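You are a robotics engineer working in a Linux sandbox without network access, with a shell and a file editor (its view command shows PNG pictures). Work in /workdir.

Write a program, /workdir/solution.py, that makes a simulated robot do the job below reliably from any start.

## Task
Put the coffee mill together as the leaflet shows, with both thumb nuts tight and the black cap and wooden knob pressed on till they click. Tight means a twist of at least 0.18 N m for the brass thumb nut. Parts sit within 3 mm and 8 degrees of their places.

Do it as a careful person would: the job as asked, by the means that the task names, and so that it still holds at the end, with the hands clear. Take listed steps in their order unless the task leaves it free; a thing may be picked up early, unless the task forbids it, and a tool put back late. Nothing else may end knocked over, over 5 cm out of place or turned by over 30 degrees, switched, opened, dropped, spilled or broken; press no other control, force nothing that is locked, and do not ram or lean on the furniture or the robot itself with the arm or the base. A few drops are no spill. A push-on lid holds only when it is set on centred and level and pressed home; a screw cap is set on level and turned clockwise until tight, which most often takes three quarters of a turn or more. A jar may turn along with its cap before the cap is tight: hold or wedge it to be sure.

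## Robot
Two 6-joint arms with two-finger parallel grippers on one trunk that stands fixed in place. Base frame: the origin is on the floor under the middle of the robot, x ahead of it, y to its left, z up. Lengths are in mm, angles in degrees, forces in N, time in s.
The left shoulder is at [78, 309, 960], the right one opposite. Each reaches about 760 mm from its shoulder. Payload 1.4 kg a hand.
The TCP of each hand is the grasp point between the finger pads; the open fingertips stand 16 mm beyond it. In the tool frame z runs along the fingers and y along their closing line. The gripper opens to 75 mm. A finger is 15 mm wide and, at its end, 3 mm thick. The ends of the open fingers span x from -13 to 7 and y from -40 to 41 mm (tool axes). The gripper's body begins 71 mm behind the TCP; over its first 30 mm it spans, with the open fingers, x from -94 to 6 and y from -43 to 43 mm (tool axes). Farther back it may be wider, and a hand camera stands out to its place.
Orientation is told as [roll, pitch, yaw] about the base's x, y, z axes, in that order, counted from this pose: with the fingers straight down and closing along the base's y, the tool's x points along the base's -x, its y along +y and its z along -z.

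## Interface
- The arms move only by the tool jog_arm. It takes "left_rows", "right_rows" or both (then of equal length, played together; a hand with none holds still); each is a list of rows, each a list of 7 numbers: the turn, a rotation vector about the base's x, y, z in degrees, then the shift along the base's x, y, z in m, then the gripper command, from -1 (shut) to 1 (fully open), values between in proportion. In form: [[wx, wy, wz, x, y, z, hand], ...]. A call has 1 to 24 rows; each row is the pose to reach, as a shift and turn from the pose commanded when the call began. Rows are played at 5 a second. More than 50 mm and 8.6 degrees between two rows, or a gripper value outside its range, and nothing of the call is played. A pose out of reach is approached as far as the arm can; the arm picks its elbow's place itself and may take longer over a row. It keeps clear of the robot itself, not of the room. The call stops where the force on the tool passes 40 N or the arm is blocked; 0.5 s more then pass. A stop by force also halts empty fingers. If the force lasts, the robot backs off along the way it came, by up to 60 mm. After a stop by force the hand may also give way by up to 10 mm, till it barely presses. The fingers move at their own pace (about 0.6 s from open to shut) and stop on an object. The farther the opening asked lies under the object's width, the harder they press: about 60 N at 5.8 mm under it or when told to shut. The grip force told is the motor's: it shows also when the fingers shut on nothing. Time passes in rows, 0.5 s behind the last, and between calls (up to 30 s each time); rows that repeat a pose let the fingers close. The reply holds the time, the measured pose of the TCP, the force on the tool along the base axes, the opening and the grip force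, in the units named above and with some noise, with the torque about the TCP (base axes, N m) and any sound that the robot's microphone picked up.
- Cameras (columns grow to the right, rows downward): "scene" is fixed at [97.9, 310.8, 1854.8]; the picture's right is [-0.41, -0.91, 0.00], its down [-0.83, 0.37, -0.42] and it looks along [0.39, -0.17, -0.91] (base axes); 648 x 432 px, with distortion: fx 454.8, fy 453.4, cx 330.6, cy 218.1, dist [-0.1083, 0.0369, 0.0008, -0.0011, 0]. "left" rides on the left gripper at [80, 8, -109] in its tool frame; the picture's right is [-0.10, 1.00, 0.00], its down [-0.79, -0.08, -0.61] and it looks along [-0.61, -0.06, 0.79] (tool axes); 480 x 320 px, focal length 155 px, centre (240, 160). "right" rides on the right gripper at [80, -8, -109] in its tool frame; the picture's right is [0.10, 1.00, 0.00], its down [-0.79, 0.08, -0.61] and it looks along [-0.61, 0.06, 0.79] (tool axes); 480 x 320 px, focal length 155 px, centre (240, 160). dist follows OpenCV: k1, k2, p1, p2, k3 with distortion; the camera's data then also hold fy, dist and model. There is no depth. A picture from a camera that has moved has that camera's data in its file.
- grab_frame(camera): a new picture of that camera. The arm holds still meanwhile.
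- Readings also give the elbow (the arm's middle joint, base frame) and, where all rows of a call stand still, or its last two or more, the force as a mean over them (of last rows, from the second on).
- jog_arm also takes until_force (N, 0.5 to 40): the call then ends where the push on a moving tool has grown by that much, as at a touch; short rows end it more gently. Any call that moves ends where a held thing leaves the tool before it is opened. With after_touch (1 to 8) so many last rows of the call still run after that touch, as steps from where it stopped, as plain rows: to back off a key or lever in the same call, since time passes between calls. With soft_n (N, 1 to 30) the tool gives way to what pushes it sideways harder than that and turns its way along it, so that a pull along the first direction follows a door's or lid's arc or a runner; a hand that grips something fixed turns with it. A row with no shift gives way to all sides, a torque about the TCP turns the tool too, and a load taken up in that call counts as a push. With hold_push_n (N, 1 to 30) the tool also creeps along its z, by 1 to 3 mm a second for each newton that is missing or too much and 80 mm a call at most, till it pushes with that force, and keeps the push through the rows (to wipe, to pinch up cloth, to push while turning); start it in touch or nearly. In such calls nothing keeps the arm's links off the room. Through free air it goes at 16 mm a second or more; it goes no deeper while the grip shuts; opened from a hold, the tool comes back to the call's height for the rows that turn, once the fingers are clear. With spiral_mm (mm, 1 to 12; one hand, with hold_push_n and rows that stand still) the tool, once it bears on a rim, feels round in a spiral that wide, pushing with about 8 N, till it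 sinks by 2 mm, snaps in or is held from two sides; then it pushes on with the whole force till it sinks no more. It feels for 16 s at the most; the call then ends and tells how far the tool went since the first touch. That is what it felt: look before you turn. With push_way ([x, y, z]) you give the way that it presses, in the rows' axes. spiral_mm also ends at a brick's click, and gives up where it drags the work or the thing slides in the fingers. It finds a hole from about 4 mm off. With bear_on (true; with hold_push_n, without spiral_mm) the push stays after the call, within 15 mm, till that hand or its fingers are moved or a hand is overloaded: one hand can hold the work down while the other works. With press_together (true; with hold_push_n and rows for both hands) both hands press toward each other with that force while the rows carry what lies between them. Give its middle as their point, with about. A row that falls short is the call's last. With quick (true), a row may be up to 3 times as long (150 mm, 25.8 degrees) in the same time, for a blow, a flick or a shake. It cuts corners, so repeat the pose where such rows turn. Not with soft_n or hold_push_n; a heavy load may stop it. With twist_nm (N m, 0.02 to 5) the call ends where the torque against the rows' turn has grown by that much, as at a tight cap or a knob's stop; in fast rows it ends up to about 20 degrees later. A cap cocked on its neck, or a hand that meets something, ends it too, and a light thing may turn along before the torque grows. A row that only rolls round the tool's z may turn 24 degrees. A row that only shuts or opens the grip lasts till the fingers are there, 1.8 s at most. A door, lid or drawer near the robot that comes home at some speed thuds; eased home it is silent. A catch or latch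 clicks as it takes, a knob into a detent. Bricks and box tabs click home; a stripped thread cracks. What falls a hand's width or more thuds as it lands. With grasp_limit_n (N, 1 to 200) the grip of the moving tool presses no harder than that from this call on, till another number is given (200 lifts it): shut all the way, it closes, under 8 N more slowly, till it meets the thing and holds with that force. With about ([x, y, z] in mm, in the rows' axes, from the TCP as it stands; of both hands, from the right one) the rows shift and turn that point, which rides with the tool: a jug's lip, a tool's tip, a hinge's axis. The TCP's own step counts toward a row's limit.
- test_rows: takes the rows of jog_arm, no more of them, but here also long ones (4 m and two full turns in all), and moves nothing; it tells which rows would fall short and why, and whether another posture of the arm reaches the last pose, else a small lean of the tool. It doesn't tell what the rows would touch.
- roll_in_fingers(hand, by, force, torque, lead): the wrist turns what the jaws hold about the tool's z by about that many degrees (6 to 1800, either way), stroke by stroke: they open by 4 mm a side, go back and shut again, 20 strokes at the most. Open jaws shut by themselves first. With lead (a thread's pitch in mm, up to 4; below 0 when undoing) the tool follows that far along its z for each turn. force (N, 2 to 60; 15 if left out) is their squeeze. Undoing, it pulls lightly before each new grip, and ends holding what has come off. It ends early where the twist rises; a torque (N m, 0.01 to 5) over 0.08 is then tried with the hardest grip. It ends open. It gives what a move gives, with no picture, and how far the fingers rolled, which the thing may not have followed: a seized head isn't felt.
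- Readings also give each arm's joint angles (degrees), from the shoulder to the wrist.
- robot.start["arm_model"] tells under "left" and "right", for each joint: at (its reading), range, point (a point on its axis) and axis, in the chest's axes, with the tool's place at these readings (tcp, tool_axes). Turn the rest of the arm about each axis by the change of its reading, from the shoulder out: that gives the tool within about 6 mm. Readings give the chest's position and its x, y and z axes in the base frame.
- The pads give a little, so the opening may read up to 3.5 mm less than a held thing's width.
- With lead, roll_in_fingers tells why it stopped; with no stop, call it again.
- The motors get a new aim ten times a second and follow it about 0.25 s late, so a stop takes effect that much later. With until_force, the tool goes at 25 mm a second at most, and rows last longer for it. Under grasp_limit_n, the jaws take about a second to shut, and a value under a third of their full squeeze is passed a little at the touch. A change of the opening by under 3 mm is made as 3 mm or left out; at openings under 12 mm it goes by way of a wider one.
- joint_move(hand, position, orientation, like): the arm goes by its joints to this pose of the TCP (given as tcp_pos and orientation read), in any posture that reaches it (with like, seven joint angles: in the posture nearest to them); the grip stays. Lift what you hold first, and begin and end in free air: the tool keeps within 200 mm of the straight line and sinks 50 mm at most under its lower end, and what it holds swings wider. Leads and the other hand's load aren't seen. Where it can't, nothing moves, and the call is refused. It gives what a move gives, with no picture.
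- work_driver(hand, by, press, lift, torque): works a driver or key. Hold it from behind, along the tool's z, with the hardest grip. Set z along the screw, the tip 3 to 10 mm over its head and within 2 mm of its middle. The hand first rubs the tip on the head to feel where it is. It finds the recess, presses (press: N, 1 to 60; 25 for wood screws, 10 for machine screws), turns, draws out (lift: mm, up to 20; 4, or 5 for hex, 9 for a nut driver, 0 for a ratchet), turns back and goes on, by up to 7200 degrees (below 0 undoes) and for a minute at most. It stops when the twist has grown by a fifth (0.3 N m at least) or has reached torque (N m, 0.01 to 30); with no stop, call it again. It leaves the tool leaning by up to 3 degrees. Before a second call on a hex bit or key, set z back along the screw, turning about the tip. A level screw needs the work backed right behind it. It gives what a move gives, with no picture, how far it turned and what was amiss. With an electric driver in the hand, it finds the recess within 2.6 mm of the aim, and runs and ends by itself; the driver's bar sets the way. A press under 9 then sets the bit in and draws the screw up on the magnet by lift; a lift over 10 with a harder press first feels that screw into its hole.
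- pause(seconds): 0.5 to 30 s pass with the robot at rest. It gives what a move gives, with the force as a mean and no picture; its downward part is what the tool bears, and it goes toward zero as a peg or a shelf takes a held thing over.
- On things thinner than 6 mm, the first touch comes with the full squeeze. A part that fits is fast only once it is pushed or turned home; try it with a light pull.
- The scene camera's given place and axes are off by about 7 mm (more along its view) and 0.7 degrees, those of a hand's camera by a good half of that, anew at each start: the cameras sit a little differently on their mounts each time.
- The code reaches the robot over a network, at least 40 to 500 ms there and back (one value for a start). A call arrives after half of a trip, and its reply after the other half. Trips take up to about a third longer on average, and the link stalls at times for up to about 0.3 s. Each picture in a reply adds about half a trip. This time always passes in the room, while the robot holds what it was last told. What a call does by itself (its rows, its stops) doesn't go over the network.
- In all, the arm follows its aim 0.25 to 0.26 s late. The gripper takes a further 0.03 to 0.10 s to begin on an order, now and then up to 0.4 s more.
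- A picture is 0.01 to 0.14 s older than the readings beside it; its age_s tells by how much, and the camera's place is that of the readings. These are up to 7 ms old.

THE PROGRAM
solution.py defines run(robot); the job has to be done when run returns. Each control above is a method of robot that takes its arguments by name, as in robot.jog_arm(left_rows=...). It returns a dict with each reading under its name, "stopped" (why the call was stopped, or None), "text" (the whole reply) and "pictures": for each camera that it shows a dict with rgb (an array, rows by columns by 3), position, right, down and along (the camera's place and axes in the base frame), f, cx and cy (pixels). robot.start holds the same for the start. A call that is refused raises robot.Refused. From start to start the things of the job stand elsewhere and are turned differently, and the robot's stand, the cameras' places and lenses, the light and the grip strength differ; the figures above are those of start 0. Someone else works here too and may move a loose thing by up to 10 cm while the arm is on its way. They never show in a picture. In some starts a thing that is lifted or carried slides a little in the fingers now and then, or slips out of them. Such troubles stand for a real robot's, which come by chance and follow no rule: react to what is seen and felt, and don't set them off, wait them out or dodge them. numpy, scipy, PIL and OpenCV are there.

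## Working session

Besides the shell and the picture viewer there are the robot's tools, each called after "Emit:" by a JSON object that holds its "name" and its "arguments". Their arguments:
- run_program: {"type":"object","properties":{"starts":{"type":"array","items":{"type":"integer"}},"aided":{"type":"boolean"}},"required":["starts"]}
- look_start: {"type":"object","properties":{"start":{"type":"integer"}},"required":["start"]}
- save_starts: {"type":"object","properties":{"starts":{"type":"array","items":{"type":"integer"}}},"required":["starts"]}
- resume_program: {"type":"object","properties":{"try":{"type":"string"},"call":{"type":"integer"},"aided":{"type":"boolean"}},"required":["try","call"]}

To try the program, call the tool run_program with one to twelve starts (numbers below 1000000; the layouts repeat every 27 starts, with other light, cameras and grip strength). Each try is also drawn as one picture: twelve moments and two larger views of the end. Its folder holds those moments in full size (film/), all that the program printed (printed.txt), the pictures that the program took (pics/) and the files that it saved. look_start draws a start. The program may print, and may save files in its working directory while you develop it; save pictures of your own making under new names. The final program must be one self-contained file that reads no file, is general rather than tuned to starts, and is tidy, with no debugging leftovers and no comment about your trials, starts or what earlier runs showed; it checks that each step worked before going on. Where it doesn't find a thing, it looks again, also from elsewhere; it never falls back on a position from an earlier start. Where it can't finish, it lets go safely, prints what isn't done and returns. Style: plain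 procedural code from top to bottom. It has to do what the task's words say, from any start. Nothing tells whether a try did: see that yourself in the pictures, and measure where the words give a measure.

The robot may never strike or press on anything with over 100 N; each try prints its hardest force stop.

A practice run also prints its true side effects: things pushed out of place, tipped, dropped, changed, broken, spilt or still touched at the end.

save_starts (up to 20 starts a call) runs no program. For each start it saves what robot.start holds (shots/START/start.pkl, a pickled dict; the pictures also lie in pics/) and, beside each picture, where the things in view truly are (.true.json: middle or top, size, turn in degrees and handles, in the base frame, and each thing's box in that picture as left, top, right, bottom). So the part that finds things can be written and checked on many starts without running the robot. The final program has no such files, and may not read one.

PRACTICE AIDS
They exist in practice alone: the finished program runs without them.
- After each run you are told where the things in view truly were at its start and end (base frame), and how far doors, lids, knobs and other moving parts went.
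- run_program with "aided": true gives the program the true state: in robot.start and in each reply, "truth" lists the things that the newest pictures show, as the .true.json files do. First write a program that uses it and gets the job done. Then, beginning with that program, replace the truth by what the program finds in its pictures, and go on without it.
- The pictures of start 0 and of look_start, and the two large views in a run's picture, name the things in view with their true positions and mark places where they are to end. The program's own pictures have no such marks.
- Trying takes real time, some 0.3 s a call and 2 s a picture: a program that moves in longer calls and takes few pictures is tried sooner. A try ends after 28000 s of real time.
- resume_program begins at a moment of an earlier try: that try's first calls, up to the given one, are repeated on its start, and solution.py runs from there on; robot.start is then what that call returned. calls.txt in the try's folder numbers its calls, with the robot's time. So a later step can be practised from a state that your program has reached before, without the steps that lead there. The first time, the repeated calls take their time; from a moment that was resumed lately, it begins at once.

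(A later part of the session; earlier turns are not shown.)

Emit:
{"name": "run_program", "arguments": {"starts": [0], "aided": true}}

```text
start 0: the program ran to its end; ended at 35 s after 32 calls; force stops 0; side effects: none; picture: runs/004_start0/film.png
truly, at the start (base frame, mm): grounds drawer middle [523.0, -332.0, 761.0], turned -16.0 degrees; ring burr middle [524.0, 345.0, 749.0], turned 86.0 degrees; burr spindle middle [683.0, 69.0, 806.0], turned -53.0 degrees; bean hopper middle [420.0, -49.0, 763.0], turned -48.0 degrees; brass bush middle [432.0, 346.0, 749.0], turned 161.0 degrees; hopper lid middle [545.0, 497.0, 752.0], turned 77.0 degrees; grind dial middle [452.0, 112.0, 749.0], turned 45.0 degrees; mill crank middle [567.0, -209.0, 755.0], turned -157.0 degrees; brass thumb nut middle [659.0, -200.0, 749.0], turned 104.0 degrees; brass thumb nut middle [539.0, -133.0, 749.0], turned 80.0 degrees; black spindle cap middle [477.0, 217.0, 750.0], turned -174.0 degrees; wooden crank knob middle [426.0, -208.0, 754.0], turned 67.0 degrees; leaflet middle [679.0, 456.0, 888.0], turned -93.0 degrees
truly, at the end (base frame, mm): grounds drawer middle [523.0, -332.0, 761.0], turned -16.0 degrees; ring burr middle [524.0, 345.0, 749.0], turned 86.0 degrees; burr spindle middle [683.0, 69.0, 806.0], turned -53.0 degrees; bean hopper middle [420.0, -49.0, 763.0], turned -48.0 degrees; brass bush middle [432.0, 346.0, 749.0], turned 161.0 degrees; hopper lid middle [545.0, 497.0, 752.0], turned 77.0 degrees; grind dial middle [452.0, 112.0, 749.0], turned 45.0 degrees; mill crank middle [567.0, -209.0, 755.0], turned -157.0 degrees; brass thumb nut middle [659.0, -200.0, 749.0], turned 104.0 degrees; brass thumb nut middle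 [539.0, -133.0, 749.0], turned 80.0 degrees; black spindle cap middle [477.0, 217.0, 750.0], turned -174.0 degrees; wooden crank knob middle [426.0, -208.0, 754.0], turned 67.0 degrees; leaflet middle [679.0, 455.0, 888.0], turned -93.0 degrees
 turn about the tool's z of: [100.0, -140.0]
chest position: [-0.1, 0.1, 960.0]
chest axes: [[1.0, 0.0, 0.0], [0.0, 1.0, 0.0], [0.0, 0.0, 1.0]]
pic 0.3691239356994629 ['stopped', 'text', 'taken', 'truth', 'pictures']
taken
go [ 654.  600. 1020.] [ 641.   588.2 1029.4] [1.5, -59.9, -1.1] None [] 1.05 5.6
pic 0.5444238185882568 ['stopped', 'text', 'taken', 'truth', 'pictures']
go [634. 600. 940.] [627.4 595.5 924.1] [-4.0, -51.7, 3.1] None [] 0.63 7.5
pic 0.3458704948425293 ['stopped', 'text', 'taken', 'truth', 'pictures']
go [614. 600. 860.] [603.3 591.  823.8] [-4.6, -50.2, 3.8] None [] 0.54 9.2
pic 0.34291911125183105 ['stopped', 'text', 'taken', 'truth', 'pictures']
go [ 651.  530. 1020.] [ 664.3  550.  1090.7] [17.1, -65.0, -15.6] None [] 0.95 11.8
pic 0.5191171169281006 ['stopped', 'text', 'taken', 'truth', 'pictures']
go [631. 530. 940.] [623.8 526.5 888.6] [-5.2, -47.4, 4.3] None [] 0.79 14.1
pic 0.3633451461791992 ['stopped', 'text', 'taken', 'truth', 'pictures']
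go [611. 530. 860.] [605.8 521.5 840.4] [-2.8, -51.4, 2.7] None [] 0.56 15.8
pic 0.36487793922424316 ['stopped', 'text', 'taken', 'truth', 'pictures']
go [ 647.  456. 1020.] [ 661.4  463.4 1053. ] [6.5, -61.9, -6.4] None [] 0.91 18.4
pic 0.5745716094970703 ['stopped', 'text', 'taken', 'truth', 'pictures']
go [627. 456. 940.] [618.7 452.1 918.1] [-2.2, -50.4, 1.7] None [] 0.69 20.4
pic 0.39755821228027344 ['stopped', 'text', 'taken', 'truth', 'pictures']
go [607. 456. 860.] [604.  455.5 868.3] [-0.2, -54.5, 0.7] None [] 0.6 22.2
pic 0.3560776710510254 ['stopped', 'text', 'taken', 'truth', 'pictures']
go [ 643.  380. 1020.] [ 658.  386. 1042.] [3.8, -61.5, -4.1] None [] 0.78 24.5
pic 0.5219376087188721 ['stopped', 'text', 'taken', 'truth', 'pictures']
go [623. 380. 940.] [610.8 378.  913.8] [-1.6, -49.1, 1.5] None [] 0.7 26.5
pic 0.37186527252197266 ['stopped', 'text', 'taken', 'truth', 'pictures']
go [603. 380. 860.] [600.  377.8 869.1] [-0.2, -54.5, 0.6] None [] 0.74 28.2
pic 0.42139720916748047 ['stopped', 'text', 'taken', 'truth', 'pictures']
go [ 640.  310. 1020.] [ 655.2  310.1 1035.5] [0.9, -61.2, -1.5] None [] 0.8 30.4
pic 0.5794994831085205 ['stopped', 'text', 'taken', 'truth', 'pictures']
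go [620. 310. 940.] [603.2 309.8 911.4] [0.0, -48.6, 0.2] None [] 0.59 32.3
pic 0.3591327667236328 ['stopped', 'text', 'taken', 'truth', 'pictures']
go [600. 310. 860.] [598.5 310.8 877.8] [0.1, -55.9, 0.3] None [] 0.53 34.0
pic 0.32588982582092285 ['stopped', 'text', 'taken', 'truth', 'pictures']
```

```bash
cd /workdir && head -32 runs/004_start0/printed.txt; ls runs/004_start0 runs/004_start0/pics runs/004_start0/film; head -5 runs/004_start0/calls.txt
```

```text
go [420 456 950] [414.  453.9 946.8] [0.9, -57.6, -0.7] None [] 0.97 2.5
t: 2.5
left_tcp_pos: [414.0, 453.9, 946.8]
left_orientation: [0.9, -57.6, -0.7]
left_wrist_force: [0.2, -1.0, 1.2]
left_wrist_torque: [0.01, 0.08, -0.01]
left_gripper_width: 75.1
left_gripper_force: 0.1
left_joint angles: [-32.7, -5.7, 0.0, 134.1, -1.5, 63.2, -19.3]
left_elbow: [55.0, 296.7, 1222.9]
right_tcp_pos: [296.1, -147.7, 1026.1]
right_orientation: [0.6, 0.5, 0.7]
right_wrist_force: [-0.5, 0.1, 0.2]
right_wrist_torque: [-0.01, 0.01, 0.02]
right_gripper_width: 75.1
right_gripper_force: 0.0
right_joint angles: [28.2, 11.4, 0.0, 81.5, 87.3, 89.3, 27.5]
right_elbow: [123.9, -265.9, 1218.9]
left joints allow a turn about the tool's z of: [100.0, -140.0]
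chest position: [-0.1, 0.1, 960.0]
chest axes: [[1.0, 0.0, 0.0], [0.0, 1.0, 0.0], [0.0, 0.0, 1.0]]
pic 0.3691239356994629 ['stopped', 'text', 'taken', 'truth', 'pictures']
taken
go [ 654.  600. 1020.] [ 641.   588.2 1029.4] [1.5, -59.9, -1.1] None [] 1.05 5.6
pic 0.5444238185882568 ['stopped', 'text', 'taken', 'truth', 'pictures']
go [634. 600. 940.] [627.4 595.5 924.1] [-4.0, -51.7, 3.1] None [] 0.63 7.5
pic 0.3458704948425293 ['stopped', 'text', 'taken', 'truth', 'pictures']
go [614. 600. 860.] [603.3 591.  823.8] [-4.6, -50.2, 3.8] None [] 0.54 9.2
pic 0.34291911125183105 ['stopped', 'text', 'taken', 'truth', 'pictures']
go [ 651.  530. 1020.] [ 664.3  550.  1090.7] [17.1, -65.0, -15.6] None [] 0.95 11.8
pic 0.5191171169281006 ['stopped', 'text', 'taken', 'truth', 'pictures']
go [631. 530. 940.] [623.8 526.5 888.6] [-5.2, -47.4, 4.3] None [] 0.79 14.1
runs/004_start0:
calls.txt
film
film.png
log.pkl
pics
printed.txt
solution.py

runs/004_start0/film:
00_0s.png
01_6s.png
02_6s.png
03_12s.png
04_12s.png
05_18s.png
06_18s.png
07_24s.png
08_24s.png
09_30s.png
10_30s.png
11_35s.png

runs/004_start0/pics:
000_left.json
000_left.png
000_right.json
000_right.png
000_scene.json
000_scene.png
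002_left.json
002_left.png
005_left.json
005_left.png
007_left.json
007_left.png
009_left.json
009_left.png
012_left.json
012_left.png
014_left.json
014_left.png
016_left.json
016_left.png
019_left.json
019_left.png
021_left.json
021_left.png
023_left.json
023_left.png
026_left.json
026_left.png
028_left.json
028_left.png
030_left.json
030_left.png
033_left.json
033_left.png
035_left.json
035_left.png
037_left.json
037_left.png
1 2.5 s jog_arm
2 2.9 s grab_frame
3 5.6 s jog_arm
4 6.0 s grab_frame
5 7.5 s jog_arm
```

View /workdir/runs/004_start0/film.png

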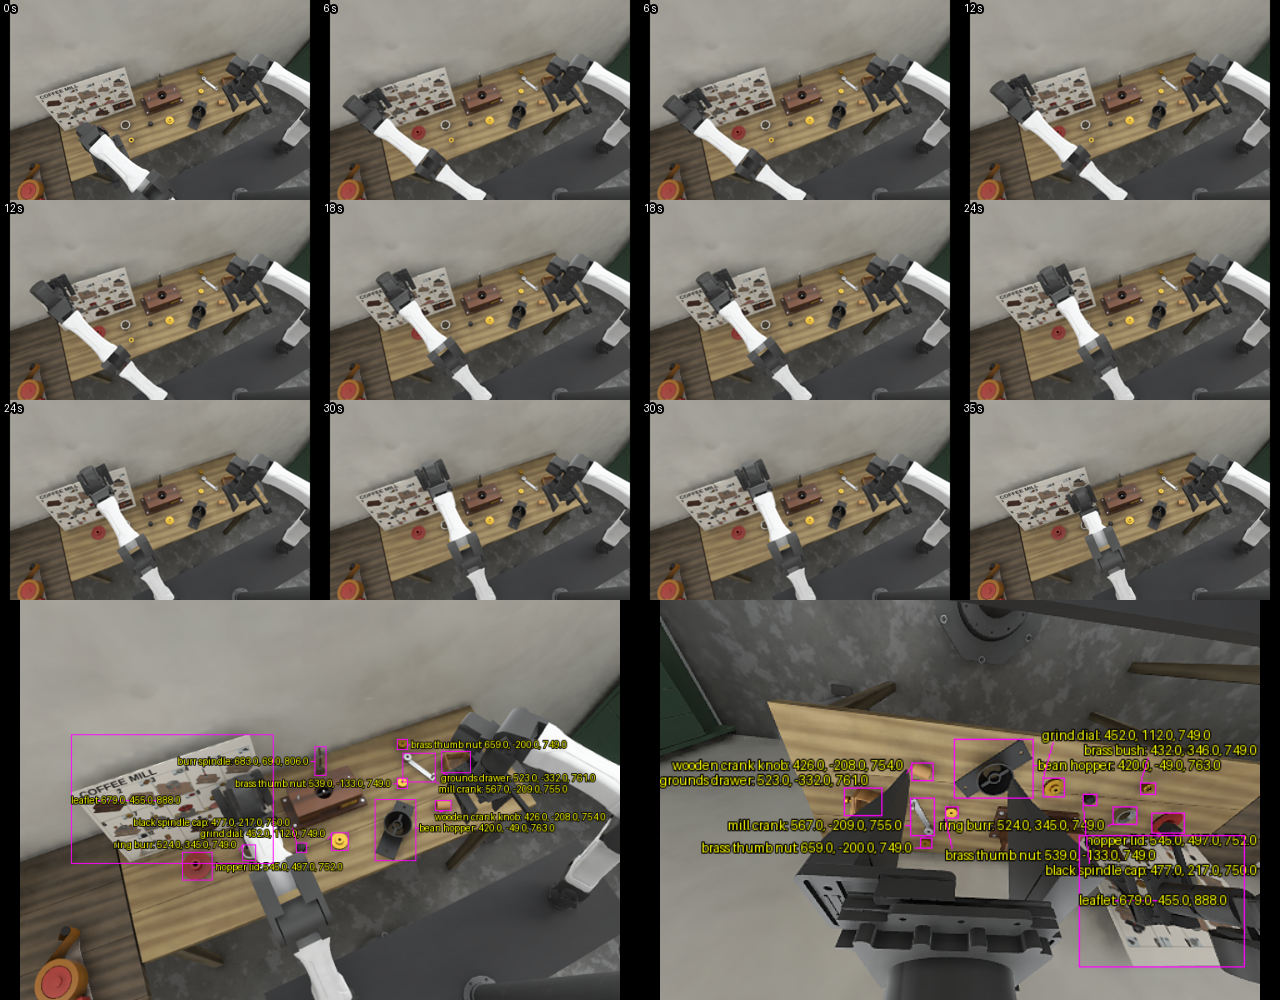

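```bash
cd /workdir && cat > mont.py <<'E'
import sys,cv2,numpy as np,glob
def mont(files,cols,out,scale=1,rot=True,crop=None):
    ims=[]
    for f in files:
        m=cv2.imread(f) if isinstance(f,str) else f
        if crop: m=m[crop[1]:crop[3],crop[0]:crop[2]]
        if rot: m=m[::-1,::-1]
        m=cv2.resize(m,None,fx=scale,fy=scale,interpolation=cv2.INTER_CUBIC)
        if isinstance(f,str): cv2.putText(m,f.split('/')[-1][:-4],(3,14),0,0.5,(0,255,255))
        ims.append(m)
    H=max(m.shape[0] for m in ims);W=max(m.shape[1] for m in ims)
    ims=[cv2.copyMakeBorder(m,0,H-m.shape[0],0,W-m.shape[1],0) for m in ims]
    while len(ims)%cols: ims.append(ims[0]*0)
    cv2.imwrite(out,np.vstack([np.hstack(ims[i:i+cols]) for i in range(0,len(ims),cols)]))
E
python3 -c "
from mont import *
f=sorted(glob.glob('runs/004_start0/pics/*left.png'))[1:]
mont(f,4,'v/a.png',1,crop=(0,0,480,240))"
```

```text
(no output)
```

View /workdir/v/a.png

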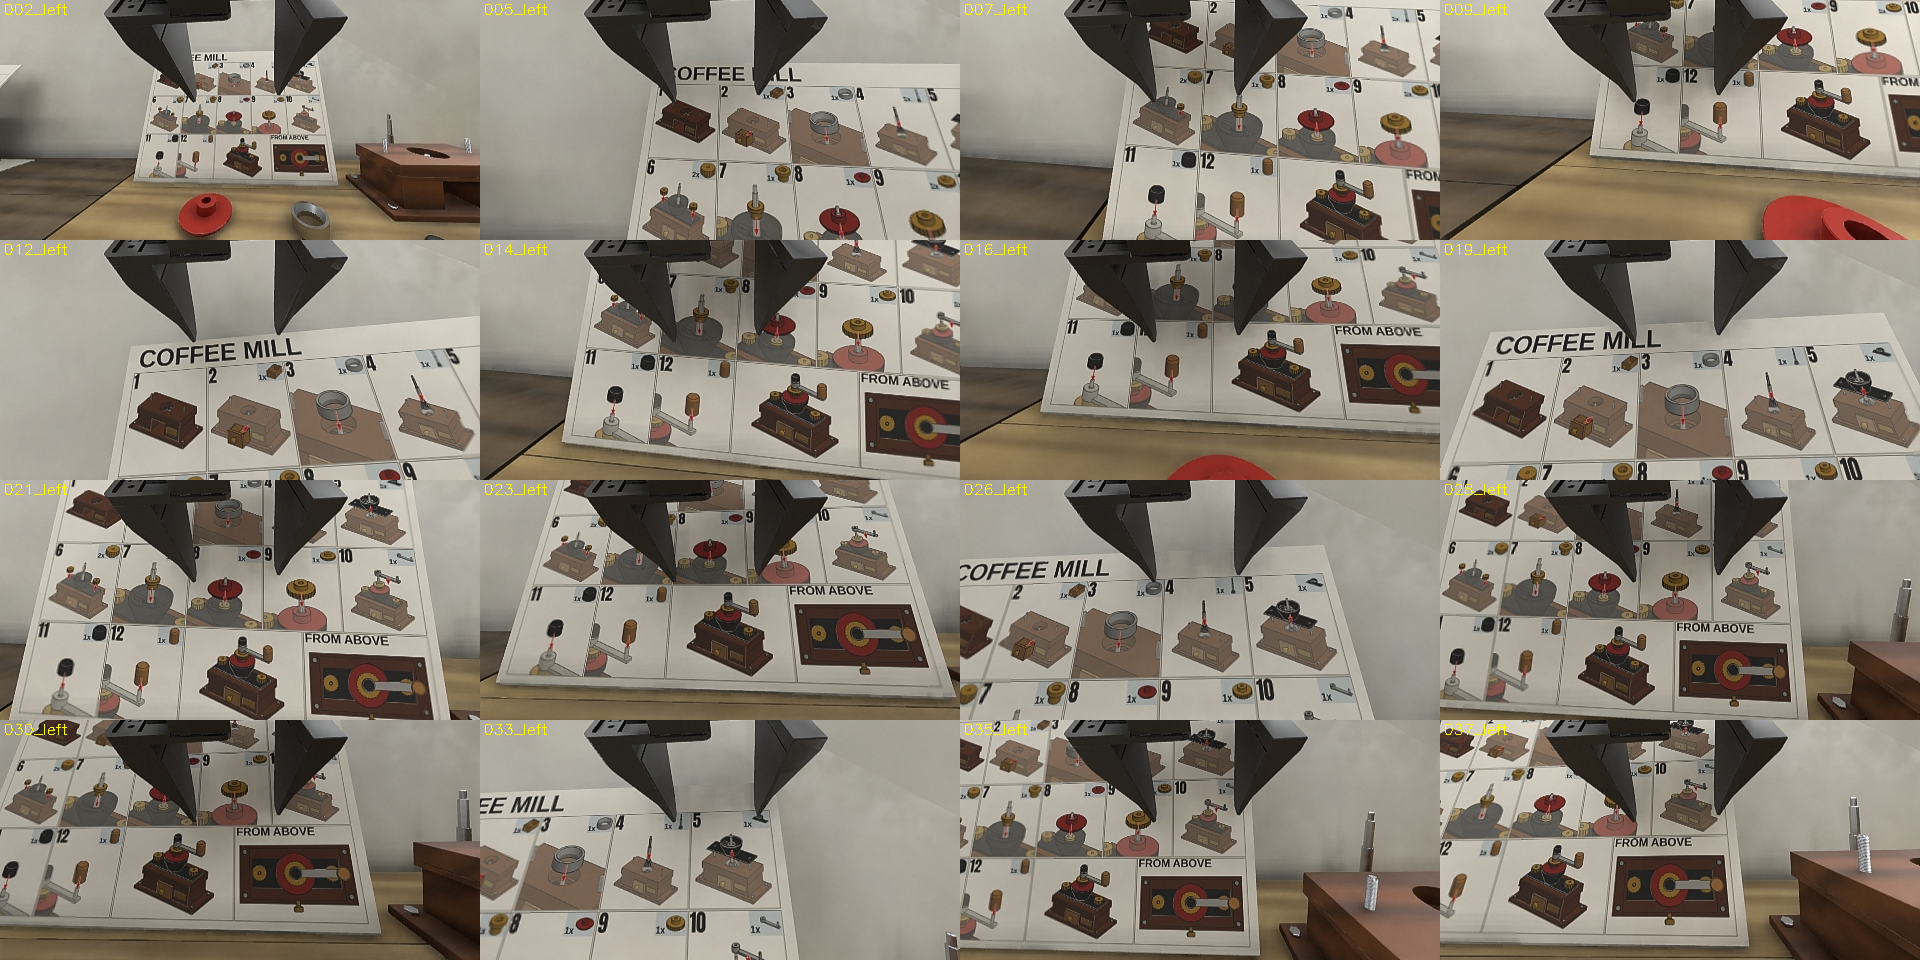

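```bash
cd /workdir && python3 -c "
from mont import *
d='runs/004_start0/pics/'
a=cv2.imread(d+'019_left.png')[::-1,::-1][80+90:80+240]
b=cv2.imread(d+'021_left.png')[::-1,::-1][80+60:80+240]
c=cv2.imread(d+'030_left.png')[::-1,::-1][80+90:80+220]
cv2.imwrite('v/a.png',cv2.resize(np.vstack([a,b,c]),None,fx=3.6,fy=3.6,interpolation=cv2.INTER_LANCZOS4))"
```

```text
(no output)
```

View /workdir/v/a.png

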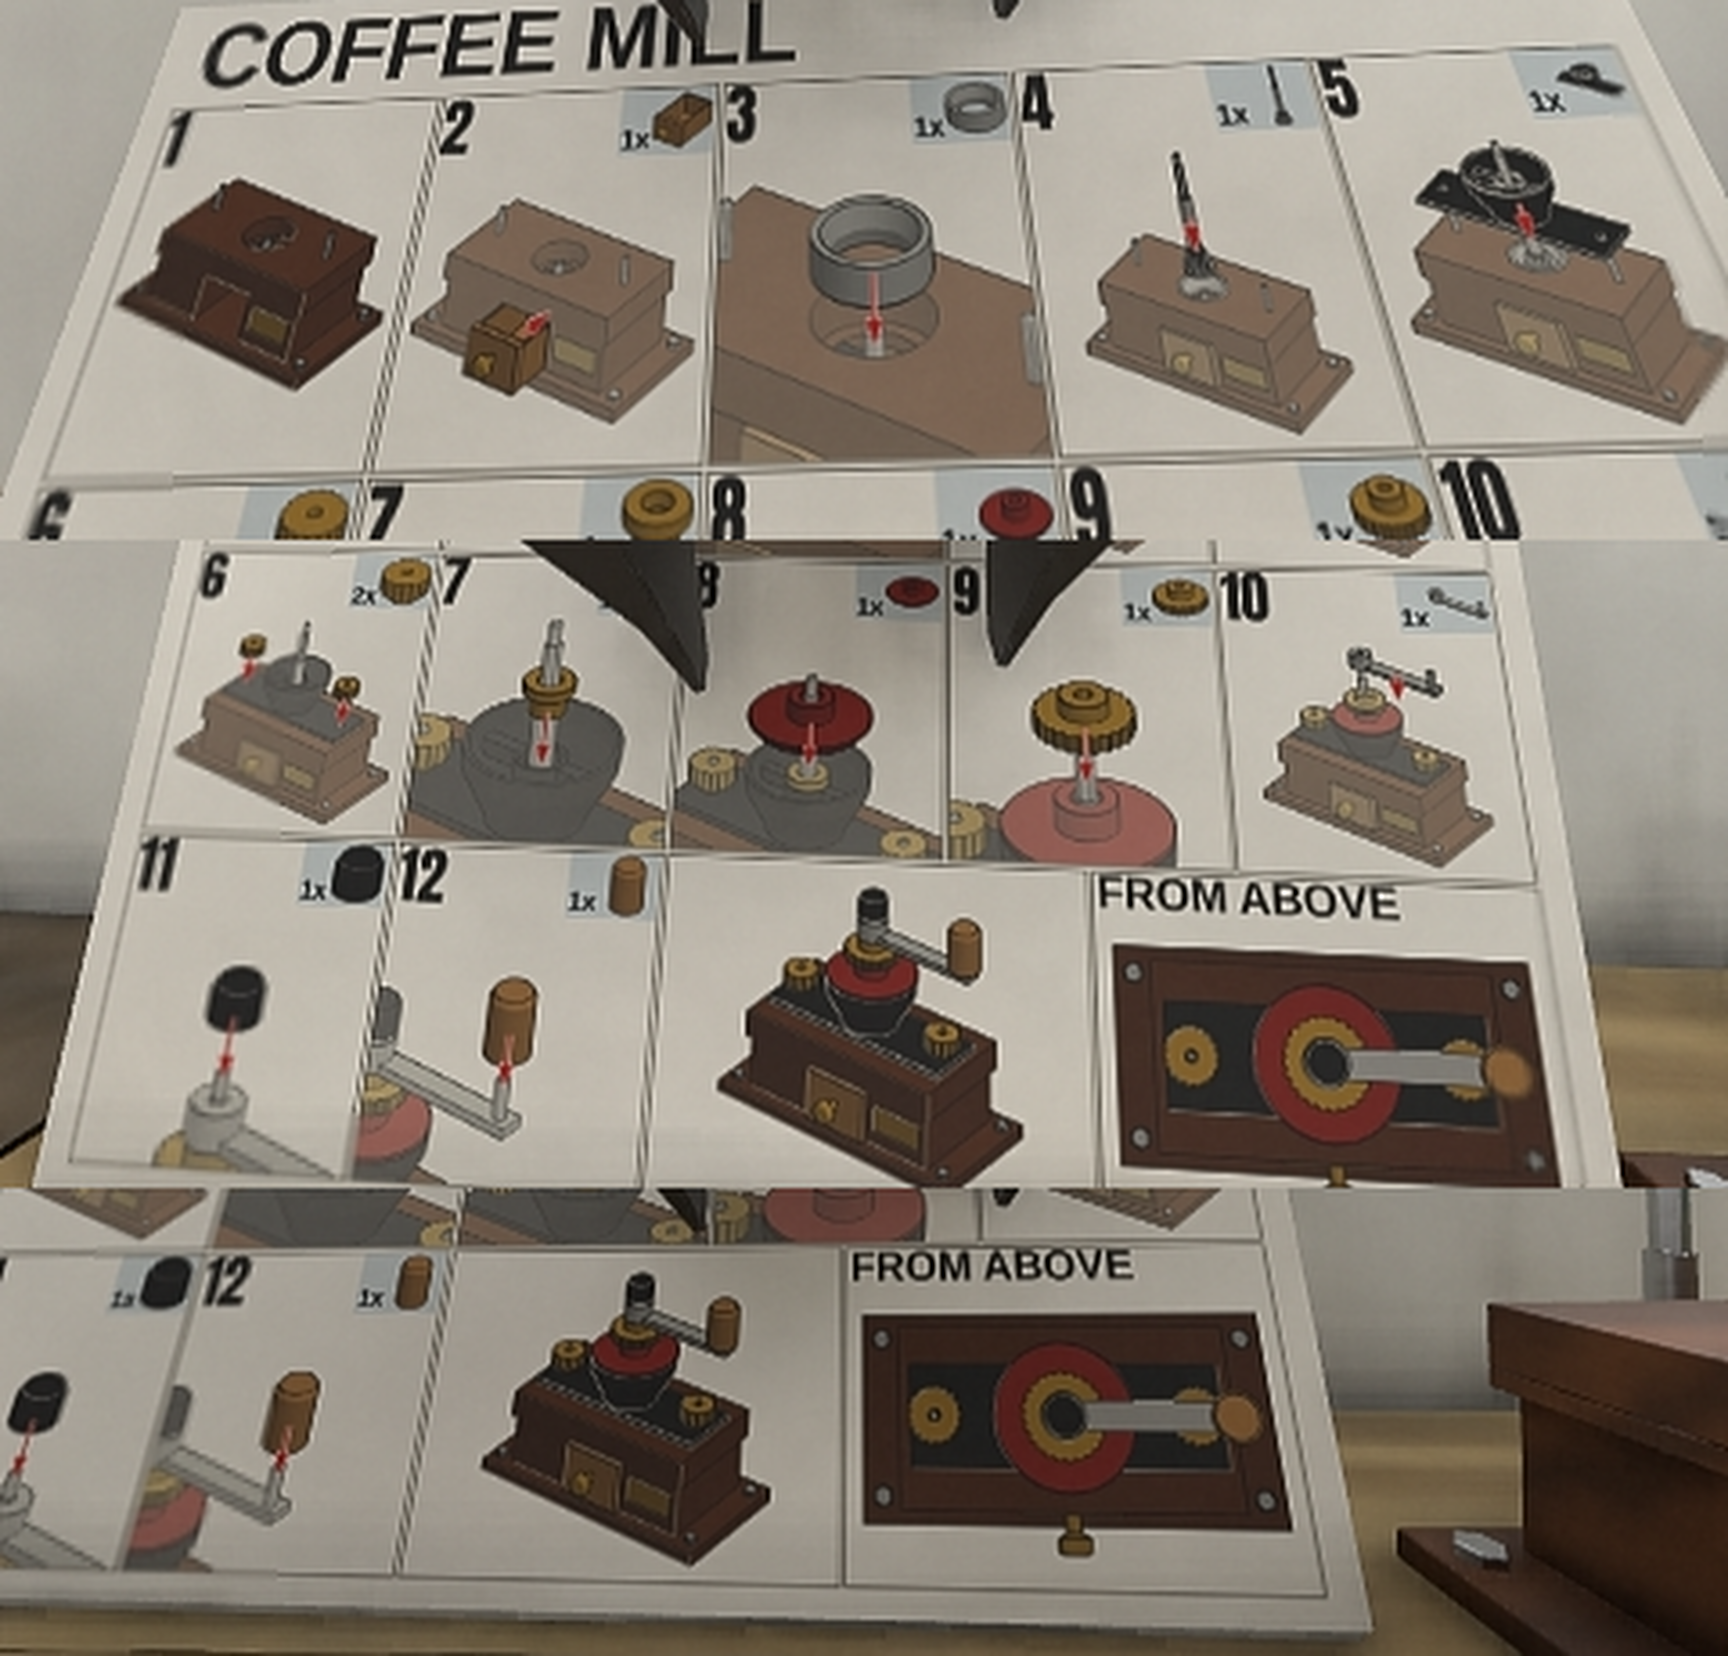

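```bash
cd /workdir && cat > t1.py <<'E'
import pickle,numpy as np
from scipy.spatial.transform import Rotation as Rot
np.set_printoptions(precision=2,suppress=True,linewidth=200)
R0=np.diag([-1.,1,-1])
def rpy(o): return Rot.from_euler('xyz',o,degrees=True).as_matrix()@R0
def fk(m,q):
    R=np.eye(3);t=np.zeros(3);J=[]
    for a,p,q0,qq in zip(m['axis'],m['point'],m['at'],q):
        J.append((R@p+t,R@a))
        r=Rot.from_rotvec(np.array(a)*(qq-q0),degrees=True).as_matrix()
        t=t+R@(p-r@p);R=R@r
    return R@m['tcp']+t+[0,0,960],R@np.array(m['tool_axes']).T,J
for i in (0,1,2):
  for h in('left','right'):
    m=pickle.load(open(f'shots/{i}/start.pkl','rb'))['arm_model'][h]
    p,R,J=fk(m,[0,0,0,90,90,90,0]);print(h,p,R.ravel()); print(np.array([j[0] for j in J]).ravel(), np.array([j[1] for j in J]).round(2).ravel())
m=pickle.load(open('shots/0/start.pkl','rb'))['arm_model']['left']
for r,g in pickle.load(open('runs/004_start0/log.pkl','rb')):
    p,R,_=fk(m,r['left_joint angles']);Rr=rpy(r['left_orientation']);c=g['pictures']['left']
    Rc=np.array([c['right'],c['down'],c['along']]).T
    print(r['left_joint angles'],p-r['left_tcp_pos'],Rot.from_matrix(R@Rr.T).as_rotvec(degrees=True),Rr.T@(c['position']-r['left_tcp_pos']),Rot.from_matrix(Rr.T@Rc).as_rotvec(degrees=True))
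print(g['truth'],g['taken'])
E
python3 t1.py
```

```text
left [ 281.05  299.98 1043.74] [-1.  0.  0. -0.  1.  0. -0.  0. -1.]
[ 60.   300.   -40.9   80.04 300.     0.    80.04 300.     0.    79.99 299.99 264.03 325.06 299.98 323.97 364.51 300.03 249.97 325.06 300.01 214.67] [ 0.  0. -1.  0.  1.  0.  0.  0.  0.  0.  1. -0.  0.  1. -0.  1. -0. -0. -0. -0.  1.]
right [ 280.95 -299.97 1043.73] [-1.  0. -0.  0.  1.  0.  0.  0. -1.]
[  60.   -300.    -40.9    80.   -299.94    0.     80.   -299.94    0.     79.98 -299.95  264.03  324.97 -300.    323.96  364.52 -300.04  250.03  325.   -299.98  214.66] [ 0.  0.  1.  0.  1.  0.  0.  0.  0.  0.  1. -0.  0.  1. -0. -1.  0.  0. -0.  0. -1.]
left [ 280.96  300.   1043.65] [-1. -0. -0. -0.  1. -0.  0. -0. -1.]
[ 60.   300.   -40.9   79.99 300.02   0.    79.99 300.02   0.    80.04 299.95 264.04 325.07 300.   324.   364.51 299.95 249.98 324.99 299.98 214.68] [ 0.  0. -1. -0.  1.  0.  0.  0.  0. -0.  1.  0. -0.  1.  0.  1.  0. -0.  0.  0.  1.]
right [ 280.99 -300.03 1043.74] [-1. -0. -0.  0.  1.  0.  0.  0. -1.]
[  60.   -300.    -40.9    79.94 -300.01   -0.     79.94 -300.01   -0.     80.   -299.97  263.99  324.99 -299.93  324.01  364.48 -299.98  250.02  325.04 -299.94  214.71] [ 0.  0.  1. -0.  1.  0.  0.  0.  0. -0.  1.  0. -0.  1. -0. -1. -0.  0. -0.  0. -1.]
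left [ 280.99  300.02 1043.68] [-1.  0.  0.  0.  1.  0. -0.  0. -1.]
[ 60.   300.   -40.9   79.99 299.99   0.    79.99 299.99   0.    80.04 299.95 263.97 325.04 299.91 324.01 364.51 299.99 250.02 325.05 299.97 214.69] [ 0.  0. -1. -0.  1.  0.  0.  0.  0. -0.  1.  0. -0.  1. -0.  1. -0.  0. -0. -0.  1.]
right [ 281.   -299.96 1043.74] [-1. -0. -0. -0.  1.  0.  0.  0. -1.]
[  60.   -300.    -40.9    79.97 -299.98    0.     79.97 -299.98    0.     79.96 -299.96  263.96  324.95 -299.93  324.04  364.48 -299.97  249.96  325.   -300.04  214.74] [ 0.  0.  1. -0.  1.  0.  0.  0.  0. -0.  1. -0. -0.  1. -0. -1. -0.  0. -0.  0. -1.]
[-32.7, -5.7, 0.0, 134.1, -1.5, 63.2, -19.3] [ 0.24 -0.13 -0.  ] [0.02 0.01 0.04] [  76.04   10.46 -103.8 ] [-30.54 -33.03  92.05]
[-31.9, 60.1, 0.0, 20.1, 44.0, 63.2, -17.9] [ 0.33 -0.45 -0.02] [-0.01  0.02 -0.15] [  84.26    5.95 -111.34] [-27.38 -30.66  91.3 ]
[-33.0, 59.9, 0.0, 39.2, 34.7, 63.2, -20.2] [ 0.06 -0.22  0.32] [-0.02 -0.03  0.02] [  80.56    8.98 -107.26] [-29.1  -31.75  92.07]
[-33.9, 58.1, 0.0, 64.8, 12.8, 63.0, -21.1] [-0.08  0.08  0.2 ] [-0.02 -0.03 -0.02] [  67.22   15.19 -108.65] [-32.02 -33.5   93.44]
[-26.7, 57.5, 0.0, 15.8, 42.5, 68.5, -17.8] [ 0.17 -0.21 -0.36] [-0.05  0.06 -0.06] [  99.41    1.63 -105.69] [-24.64 -28.8   90.44]
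[-26.5, 51.2, 0.0, 61.4, 23.7, 68.9, -15.9] [-0.03  0.25  0.04] [0.02 0.03 0.05] [  79.64    8.77 -107.04] [-29.22 -31.84  91.9 ]
[-26.9, 47.6, 0.0, 82.1, 2.3, 68.7, -15.9] [-0.22  0.14 -0.28] [0.02 0.02 0.08] [  69.33   12.06 -106.63] [-31.69 -33.49  92.76]
[-18.5, 39.4, 0.0, 54.9, 24.8, 74.5, -11.9] [ 0.02  0.17 -0.25] [-0.02  0.04 -0.06] [  84.14    6.74 -111.24] [-27.64 -30.52  91.57]
[-18.7, 38.4, 0.0, 79.2, 13.7, 74.7, -11.2] [ 0.4  -0.5  -0.16] [-0.03 -0.03 -0.13] [  78.28    9.12 -106.81] [-29.54 -32.21  91.92]
[-19.6, 37.8, 0.0, 95.3, -6.0, 74.5, -11.2] [-0.28 -0.33 -0.4 ] [-0.07  0.04  0.02] [  76.33   10.01 -103.78] [-30.69 -32.96  92.16]
[-10.1, 32.9, 0.0, 67.8, 18.1, 81.3, -6.8] [-0.03  0.17 -0.38] [-0.01  0.01 -0.02] [  86.7     6.33 -113.4 ] [-26.8  -29.69  91.61]
[-10.0, 33.3, 0.0, 88.0, 10.1, 82.0, -5.6] [-0.   -0.09 -0.25] [-0.01  0.03  0.01] [  78.72    8.29 -106.12] [-29.57 -32.18  91.71]
[-10.2, 33.2, 0.0, 103.2, -10.5, 82.0, -5.6] [-0.2   0.1  -0.03] [-0.01 -0.    0.01] [  76.18    9.39 -103.91] [-30.57 -33.11  91.72]
[-1.3, 30.4, 0.0, 72.9, 15.5, 88.4, -1.3] [-0.1  -0.28 -0.07] [-0.07 -0.01 -0.02] [  86.71    7.48 -114.04] [-26.92 -29.41  92.04]
[-1.2, 30.6, 0.0, 92.6, 8.3, 89.2, -0.7] [-0.24 -0.25 -0.29] [-0.01  0.09 -0.06] [  78.26    7.76 -106.01] [-29.61 -32.34  91.45]
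[-1.3, 30.4, 0.0, 106.6, -12.9, 89.2, -0.6] [ 0.23 -0.47  0.48] [-0.01 -0.   -0.08] [  75.94    8.05 -103.59] [-30.46 -33.14  91.36]
[{'name': 'grounds drawer', 'centre': [523.0, -332.0, 761.0], 'size': [56.0, 106.0, 42.0], 'yaw': -16.0, 'tilt': 0, 'foot_top_z': [740.0, 781.0]}, {'name': 'ring burr', 'centre': [524.0, 345.0, 749.0], 'size': [50.0, 50.0, 18.0], 'yaw': 86.0, 'tilt': 0, 'foot_top_z': [740.0, 757.0]}, {'name': 'burr spindle', 'centre': [683.0, 69.0, 806.0], 'size': [32.0, 32.0, 132.0], 'yaw': -53.0, 'tilt': 0, 'foot_top_z': [740.0, 872.0]}, {'name': 'bean hopper', 'centre': [420.0, -49.0, 763.0], 'size': [176.0, 80.0, 46.0], 'yaw': -48.0, 'tilt': 0, 'foot_top_z': [740.0, 786.0], 'handles': [[391.0, -74.0, 780.0]]}, {'name': 'brass bush', 'centre': [432.0, 346.0, 749.0], 'size': [27.0, 27.0, 18.0], 'yaw': 161.0, 'tilt': 0, 'foot_top_z': [740.0, 758.0]}, {'name': 'hopper lid', 'centre': [545.0, 497.0, 752.0], 'size': [80.0, 80.0, 23.0], 'yaw': 77.0, 'tilt': 0, 'foot_top_z': [740.0, 763.0], 'handles': [[545.0, 497.0, 757.0]]}, {'name': 'grind dial', 'centre': [452.0, 112.0, 749.0], 'size': [48.0, 48.0, 18.0], 'yaw': 45.0, 'tilt': 0, 'foot_top_z': [740.0, 758.0]}, {'name': 'mill crank', 'centre': [567.0, -209.0, 755.0], 'size': [116.0, 26.0, 30.0], 'yaw': -157.0, 'tilt': 0, 'foot_top_z': [740.0, 770.0]}, {'name': 'brass thumb nut', 'centre': [659.0, -200.0, 749.0], 'size': [30.0, 30.0, 18.0], 'yaw': 104.0, 'tilt': 0, 'foot_top_z': [740.0, 758.0]}, {'name': 'brass thumb nut', 'centre': [539.0, -133.0, 749.0], 'size': [30.0, 30.0, 18.0], 'yaw': 80.0, 'tilt': 0, 'foot_top_z': [740.0, 758.0]}, {'name': 'black spindle cap', 'centre': [477.0, 217.0, 750.0], 'size': [26.0, 26.0, 20.0], 'yaw': -174.0, 'tilt': 0, 'foot_top_z': [740.0, 760.0]}, {'name': 'wooden crank knob',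 'centre': [426.0, -208.0, 754.0], 'size': [28.0, 28.0, 40.0], 'yaw': 67.0, 'tilt': 90, 'foot_top_z': [740.0, 768.0]}, {'name': 'leaflet', 'centre': [679.0, 455.0, 888.0], 'size': [420.0, 115.0, 296.0], 'yaw': -93.0, 'tilt': 0, 'foot_top_z': [740.0, 1036.0]}] 
```

```bash
cd /workdir && cat > solution.py <<'E'
import numpy as np, pickle, time
from scipy.spatial.transform import Rotation as Rot
np.set_printoptions(precision=2,suppress=True,linewidth=200)
R0=np.diag([-1.,1,-1])
def rpy(o): return Rot.from_euler('xyz',o,degrees=True).as_matrix()@R0
def run(robot):
    st={'r':robot.start}
    def pose(h): r=st['r']; return np.array(r[h+'_tcp_pos']),rpy(r[h+'_orientation'])
    cmd={h:pose(h) for h in('left','right')}
    def show(h,tag):
        p,R=pose(h);r=st['r']
        print(tag,r['t'],'err',p-cmd[h][0],Rot.from_matrix(R@cmd[h][1].T).as_rotvec(degrees=True),r[h+'_joint angles'],r[h+'_wrist_force'],r[h+'_wrist_torque'],r['stopped'])
    def go(h,p,R,g=1,hold=0,**kw):
        p0,Ra=cmd[h]
        w=Rot.from_matrix(R@Ra.T).as_rotvec(degrees=True); d=np.array(p)-p0
        n=int(max(np.linalg.norm(w)/7,np.linalg.norm(d)/35))+1
        rows=[list(w*k/n)+list(d*k/n/1000)+[g] for k in range(1,n+1)]
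        st['r']=robot.jog_arm(**{h+'_rows':rows+rows[-1:]*hold},**kw)
        cmd[h]=(np.array(p,float),R)
        show(h,'go %s'%np.round(p,1))
    def wait(h,n,t=0.5):
        for i in range(n):
            st['r']=robot.pause(seconds=t); show(h,'  pause')
    h='left'
    wait(h,2)
    R=rpy([0,-30,-20])
    go(h,[540,120,900],R); wait(h,5); wait(h,2,3)
    for k in range(1,7):
        go(h,[540,120+k,900],R); wait(h,1,1)
    for k in range(5,-3,-1):
        go(h,[540,120+k,900],R); wait(h,1,1)
    for k in [1,2,3,4,5,6,4,2,0,-2,-4]:
        go(h,[540+k,118,900],R); wait(h,1,1)
    for k in [2,4,6,8,10,12,10,8,6,4,2,0]:
        go(h,[536,118,900+k],R); wait(h,1,1)
    R=rpy([0,-10,0])
    go(h,[420,270,790],R,-1); wait(h,2,1)
    go(h,[420,270,735],R,-1,until_force=6); print(st['r']['text']); wait(h,2,1)
    go(h,[420,270,735],R,-1); wait(h,2,1)
    go(h,[420,270,765],R,-1); wait(h,2,1)
E
```

```text
(no output)
```

Emit:
{"name": "run_program", "arguments": {"starts": [0], "aided": true}}

```text
start 0: the program ran to its end; ended at 148 s after 96 calls; force stops 0; side effects: none; picture: runs/005_start0/film.png
truly, at the start (base frame, mm): grounds drawer middle [523.0, -332.0, 761.0], turned -16.0 degrees; ring burr middle [524.0, 345.0, 749.0], turned 86.0 degrees; burr spindle middle [683.0, 69.0, 806.0], turned -53.0 degrees; bean hopper middle [420.0, -49.0, 763.0], turned -48.0 degrees; brass bush middle [432.0, 346.0, 749.0], turned 161.0 degrees; hopper lid middle [545.0, 497.0, 752.0], turned 77.0 degrees; grind dial middle [452.0, 112.0, 749.0], turned 45.0 degrees; mill crank middle [567.0, -209.0, 755.0], turned -157.0 degrees; brass thumb nut middle [659.0, -200.0, 749.0], turned 104.0 degrees; brass thumb nut middle [539.0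, -133.0, 749.0], turned 80.0 degrees; black spindle cap middle [477.0, 217.0, 750.0], turned -174.0 degrees; wooden crank knob middle [426.0, -208.0, 754.0], turned 67.0 degrees; leaflet middle [679.0, 456.0, 888.0], turned -93.0 degrees
truly, at the end (base frame, mm): grounds drawer middle [523.0, -332.0, 761.0], turned -16.0 degrees; ring burr middle [524.0, 345.0, 749.0], turned 86.0 degrees; burr spindle middle [683.0, 69.0, 806.0], turned -53.0 degrees; bean hopper middle [420.0, -49.0, 763.0], turned -48.0 degrees; brass bush middle [432.0, 346.0, 749.0], turned 161.0 degrees; hopper lid middle [545.0, 497.0, 752.0], turned 77.0 degrees; grind dial middle [452.0, 112.0, 749.0], turned 45.0 degrees; mill crank middle [567.0, -209.0, 755.0], turned -157.0 degrees; brass thumb nut middle [659.0, -200.0, 749.0], turned 104.0 degrees; brass thumb nut middle [539.0, -133.0, 749.0], turned 80.0 degrees; black spindle cap middle [477.0, 217.0, 750.0], turned -174.0 degrees; wooden crank knob middle [426.0, -208.0, 754.0], turned 67.0 degrees; leaflet middle [679.0, 456.0, 888.0], turned -93.0 degrees
.1 err [ 1.3 -1.8 -1.1] [-0.29  0.7  -0.75] [4.7, 32.8, 0.0, 107.0, 30.8, 90.4, 3.9] [2.6, -0.5, 0.5] [-0.01, 0.06, -0.06] None
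go [420 270 735] 134.2 err [ 5.9 -2.4 23.2] [-0.4  -0.9  -0.77] [4.7, 36.7, 0.0, 109.1, 23.3, 90.3, 3.9] [-0.5, -0.2, 3.1] [0.0, 0.01, -0.01] stopped in row 2 (left hand): the force on the tool changed by as much as was asked; the commanded pose now lies on the row's line, as far along as the tool got
t: 134.2
left_tcp_pos: [425.9, 267.6, 758.2]
left_orientation: [-0.4, -10.9, -0.7]
left_wrist_force: [-0.5, -0.2, 3.1]
left_wrist_torque: [0.0, 0.01, -0.01]
left_gripper_width: 0.0
left_gripper_force: 42.4
left_joint angles: [4.7, 36.7, 0.0, 109.1, 23.3, 90.3, 3.9]
left_elbow: [237.0, 285.1, 1172.0]
right_tcp_pos: [296.1, -147.7, 1026.1]
right_orientation: [0.5, 0.5, 0.7]
right_wrist_force: [-0.5, 0.2, 0.4]
right_wrist_torque: [-0.01, -0.03, -0.02]
right_gripper_width: 75.1
right_gripper_force: 0.1
right_joint angles: [28.2, 11.4, 0.0, 81.5, 87.3, 89.3, 27.5]
right_elbow: [123.9, -265.9, 1218.9]
left joints allow a turn about the tool's z of: [120.0, -120.0]
chest position: [-0.2, 0.1, 960.0]
chest axes: [[1.0, 0.0, 0.0001], [0.0, 1.0, 0.0001], [-0.0001, -0.0001, 1.0]]
stopped in row 2 (left hand): the force on the tool changed by as much as was asked; the commanded pose now lies on the row's line, as far along as the tool got
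  pause 135.9 err [ 5.9 -2.4 23.2] [-0.4  -0.9  -0.77] [4.7, 36.7, 0.0, 109.1, 23.3, 90.3, 3.9] [0.1, 0.0, 2.8] [0.04, 0.03, -0.03] None
  pause 137.8 err [ 5.9 -2.4 23.2] [-0.4  -0.9  -0.77] [4.7, 36.7, 0.0, 109.1, 23.3, 90.3, 3.9] [-0.6, -0.6, 3.6] [0.0, 0.04, -0.04] None
go [420 270 735] 138.8 err [ 5.9 -2.4 23.2] [-0.4  -0.9  -0.77] [4.7, 36.7, 0.0, 109.1, 23.3, 90.3, 3.9] [-1.0, -0.2, 3.6] [0.05, 0.05, -0.02] None
  pause 140.8 err [ 5.9 -2.4 23.3] [-0.4  -0.9  -0.77] [4.7, 36.7, 0.0, 109.1, 23.3, 90.3, 3.9] [0.3, -1.2, 3.5] [0.03, 0.0, 0.01] None
  pause 142.7 err [ 5.9 -2.4 23.3] [-0.4  -0.9  -0.77] [4.7, 36.7, 0.0, 109.1, 23.3, 90.3, 3.9] [-1.9, 0.3, 3.4] [0.01, 0.03, -0.02] None
go [420 270 765] 143.8 err [ 2.2 -1.6 11.9] [-0.39  0.   -0.77] [4.7, 34.1, 0.0, 108.3, 27.7, 90.3, 3.9] [-0.1, 1.0, -0.9] [0.03, -0.03, -0.01] None
  pause 145.6 err [ 0.4 -1.7 13.9] [-0.39  0.5  -0.77] [4.7, 33.9, 0.0, 108.1, 28.5, 90.3, 3.9] [-0.4, 0.9, -1.5] [-0.01, -0.07, -0.01] None
  pause 147.4 err [ 0.4 -1.7 13.9] [-0.39  0.5  -0.77] [4.7, 33.9, 0.0, 108.1, 28.5, 90.3, 3.9] [-0.1, -0.7, -2.0] [-0.01, -0.07, 0.02] None
```

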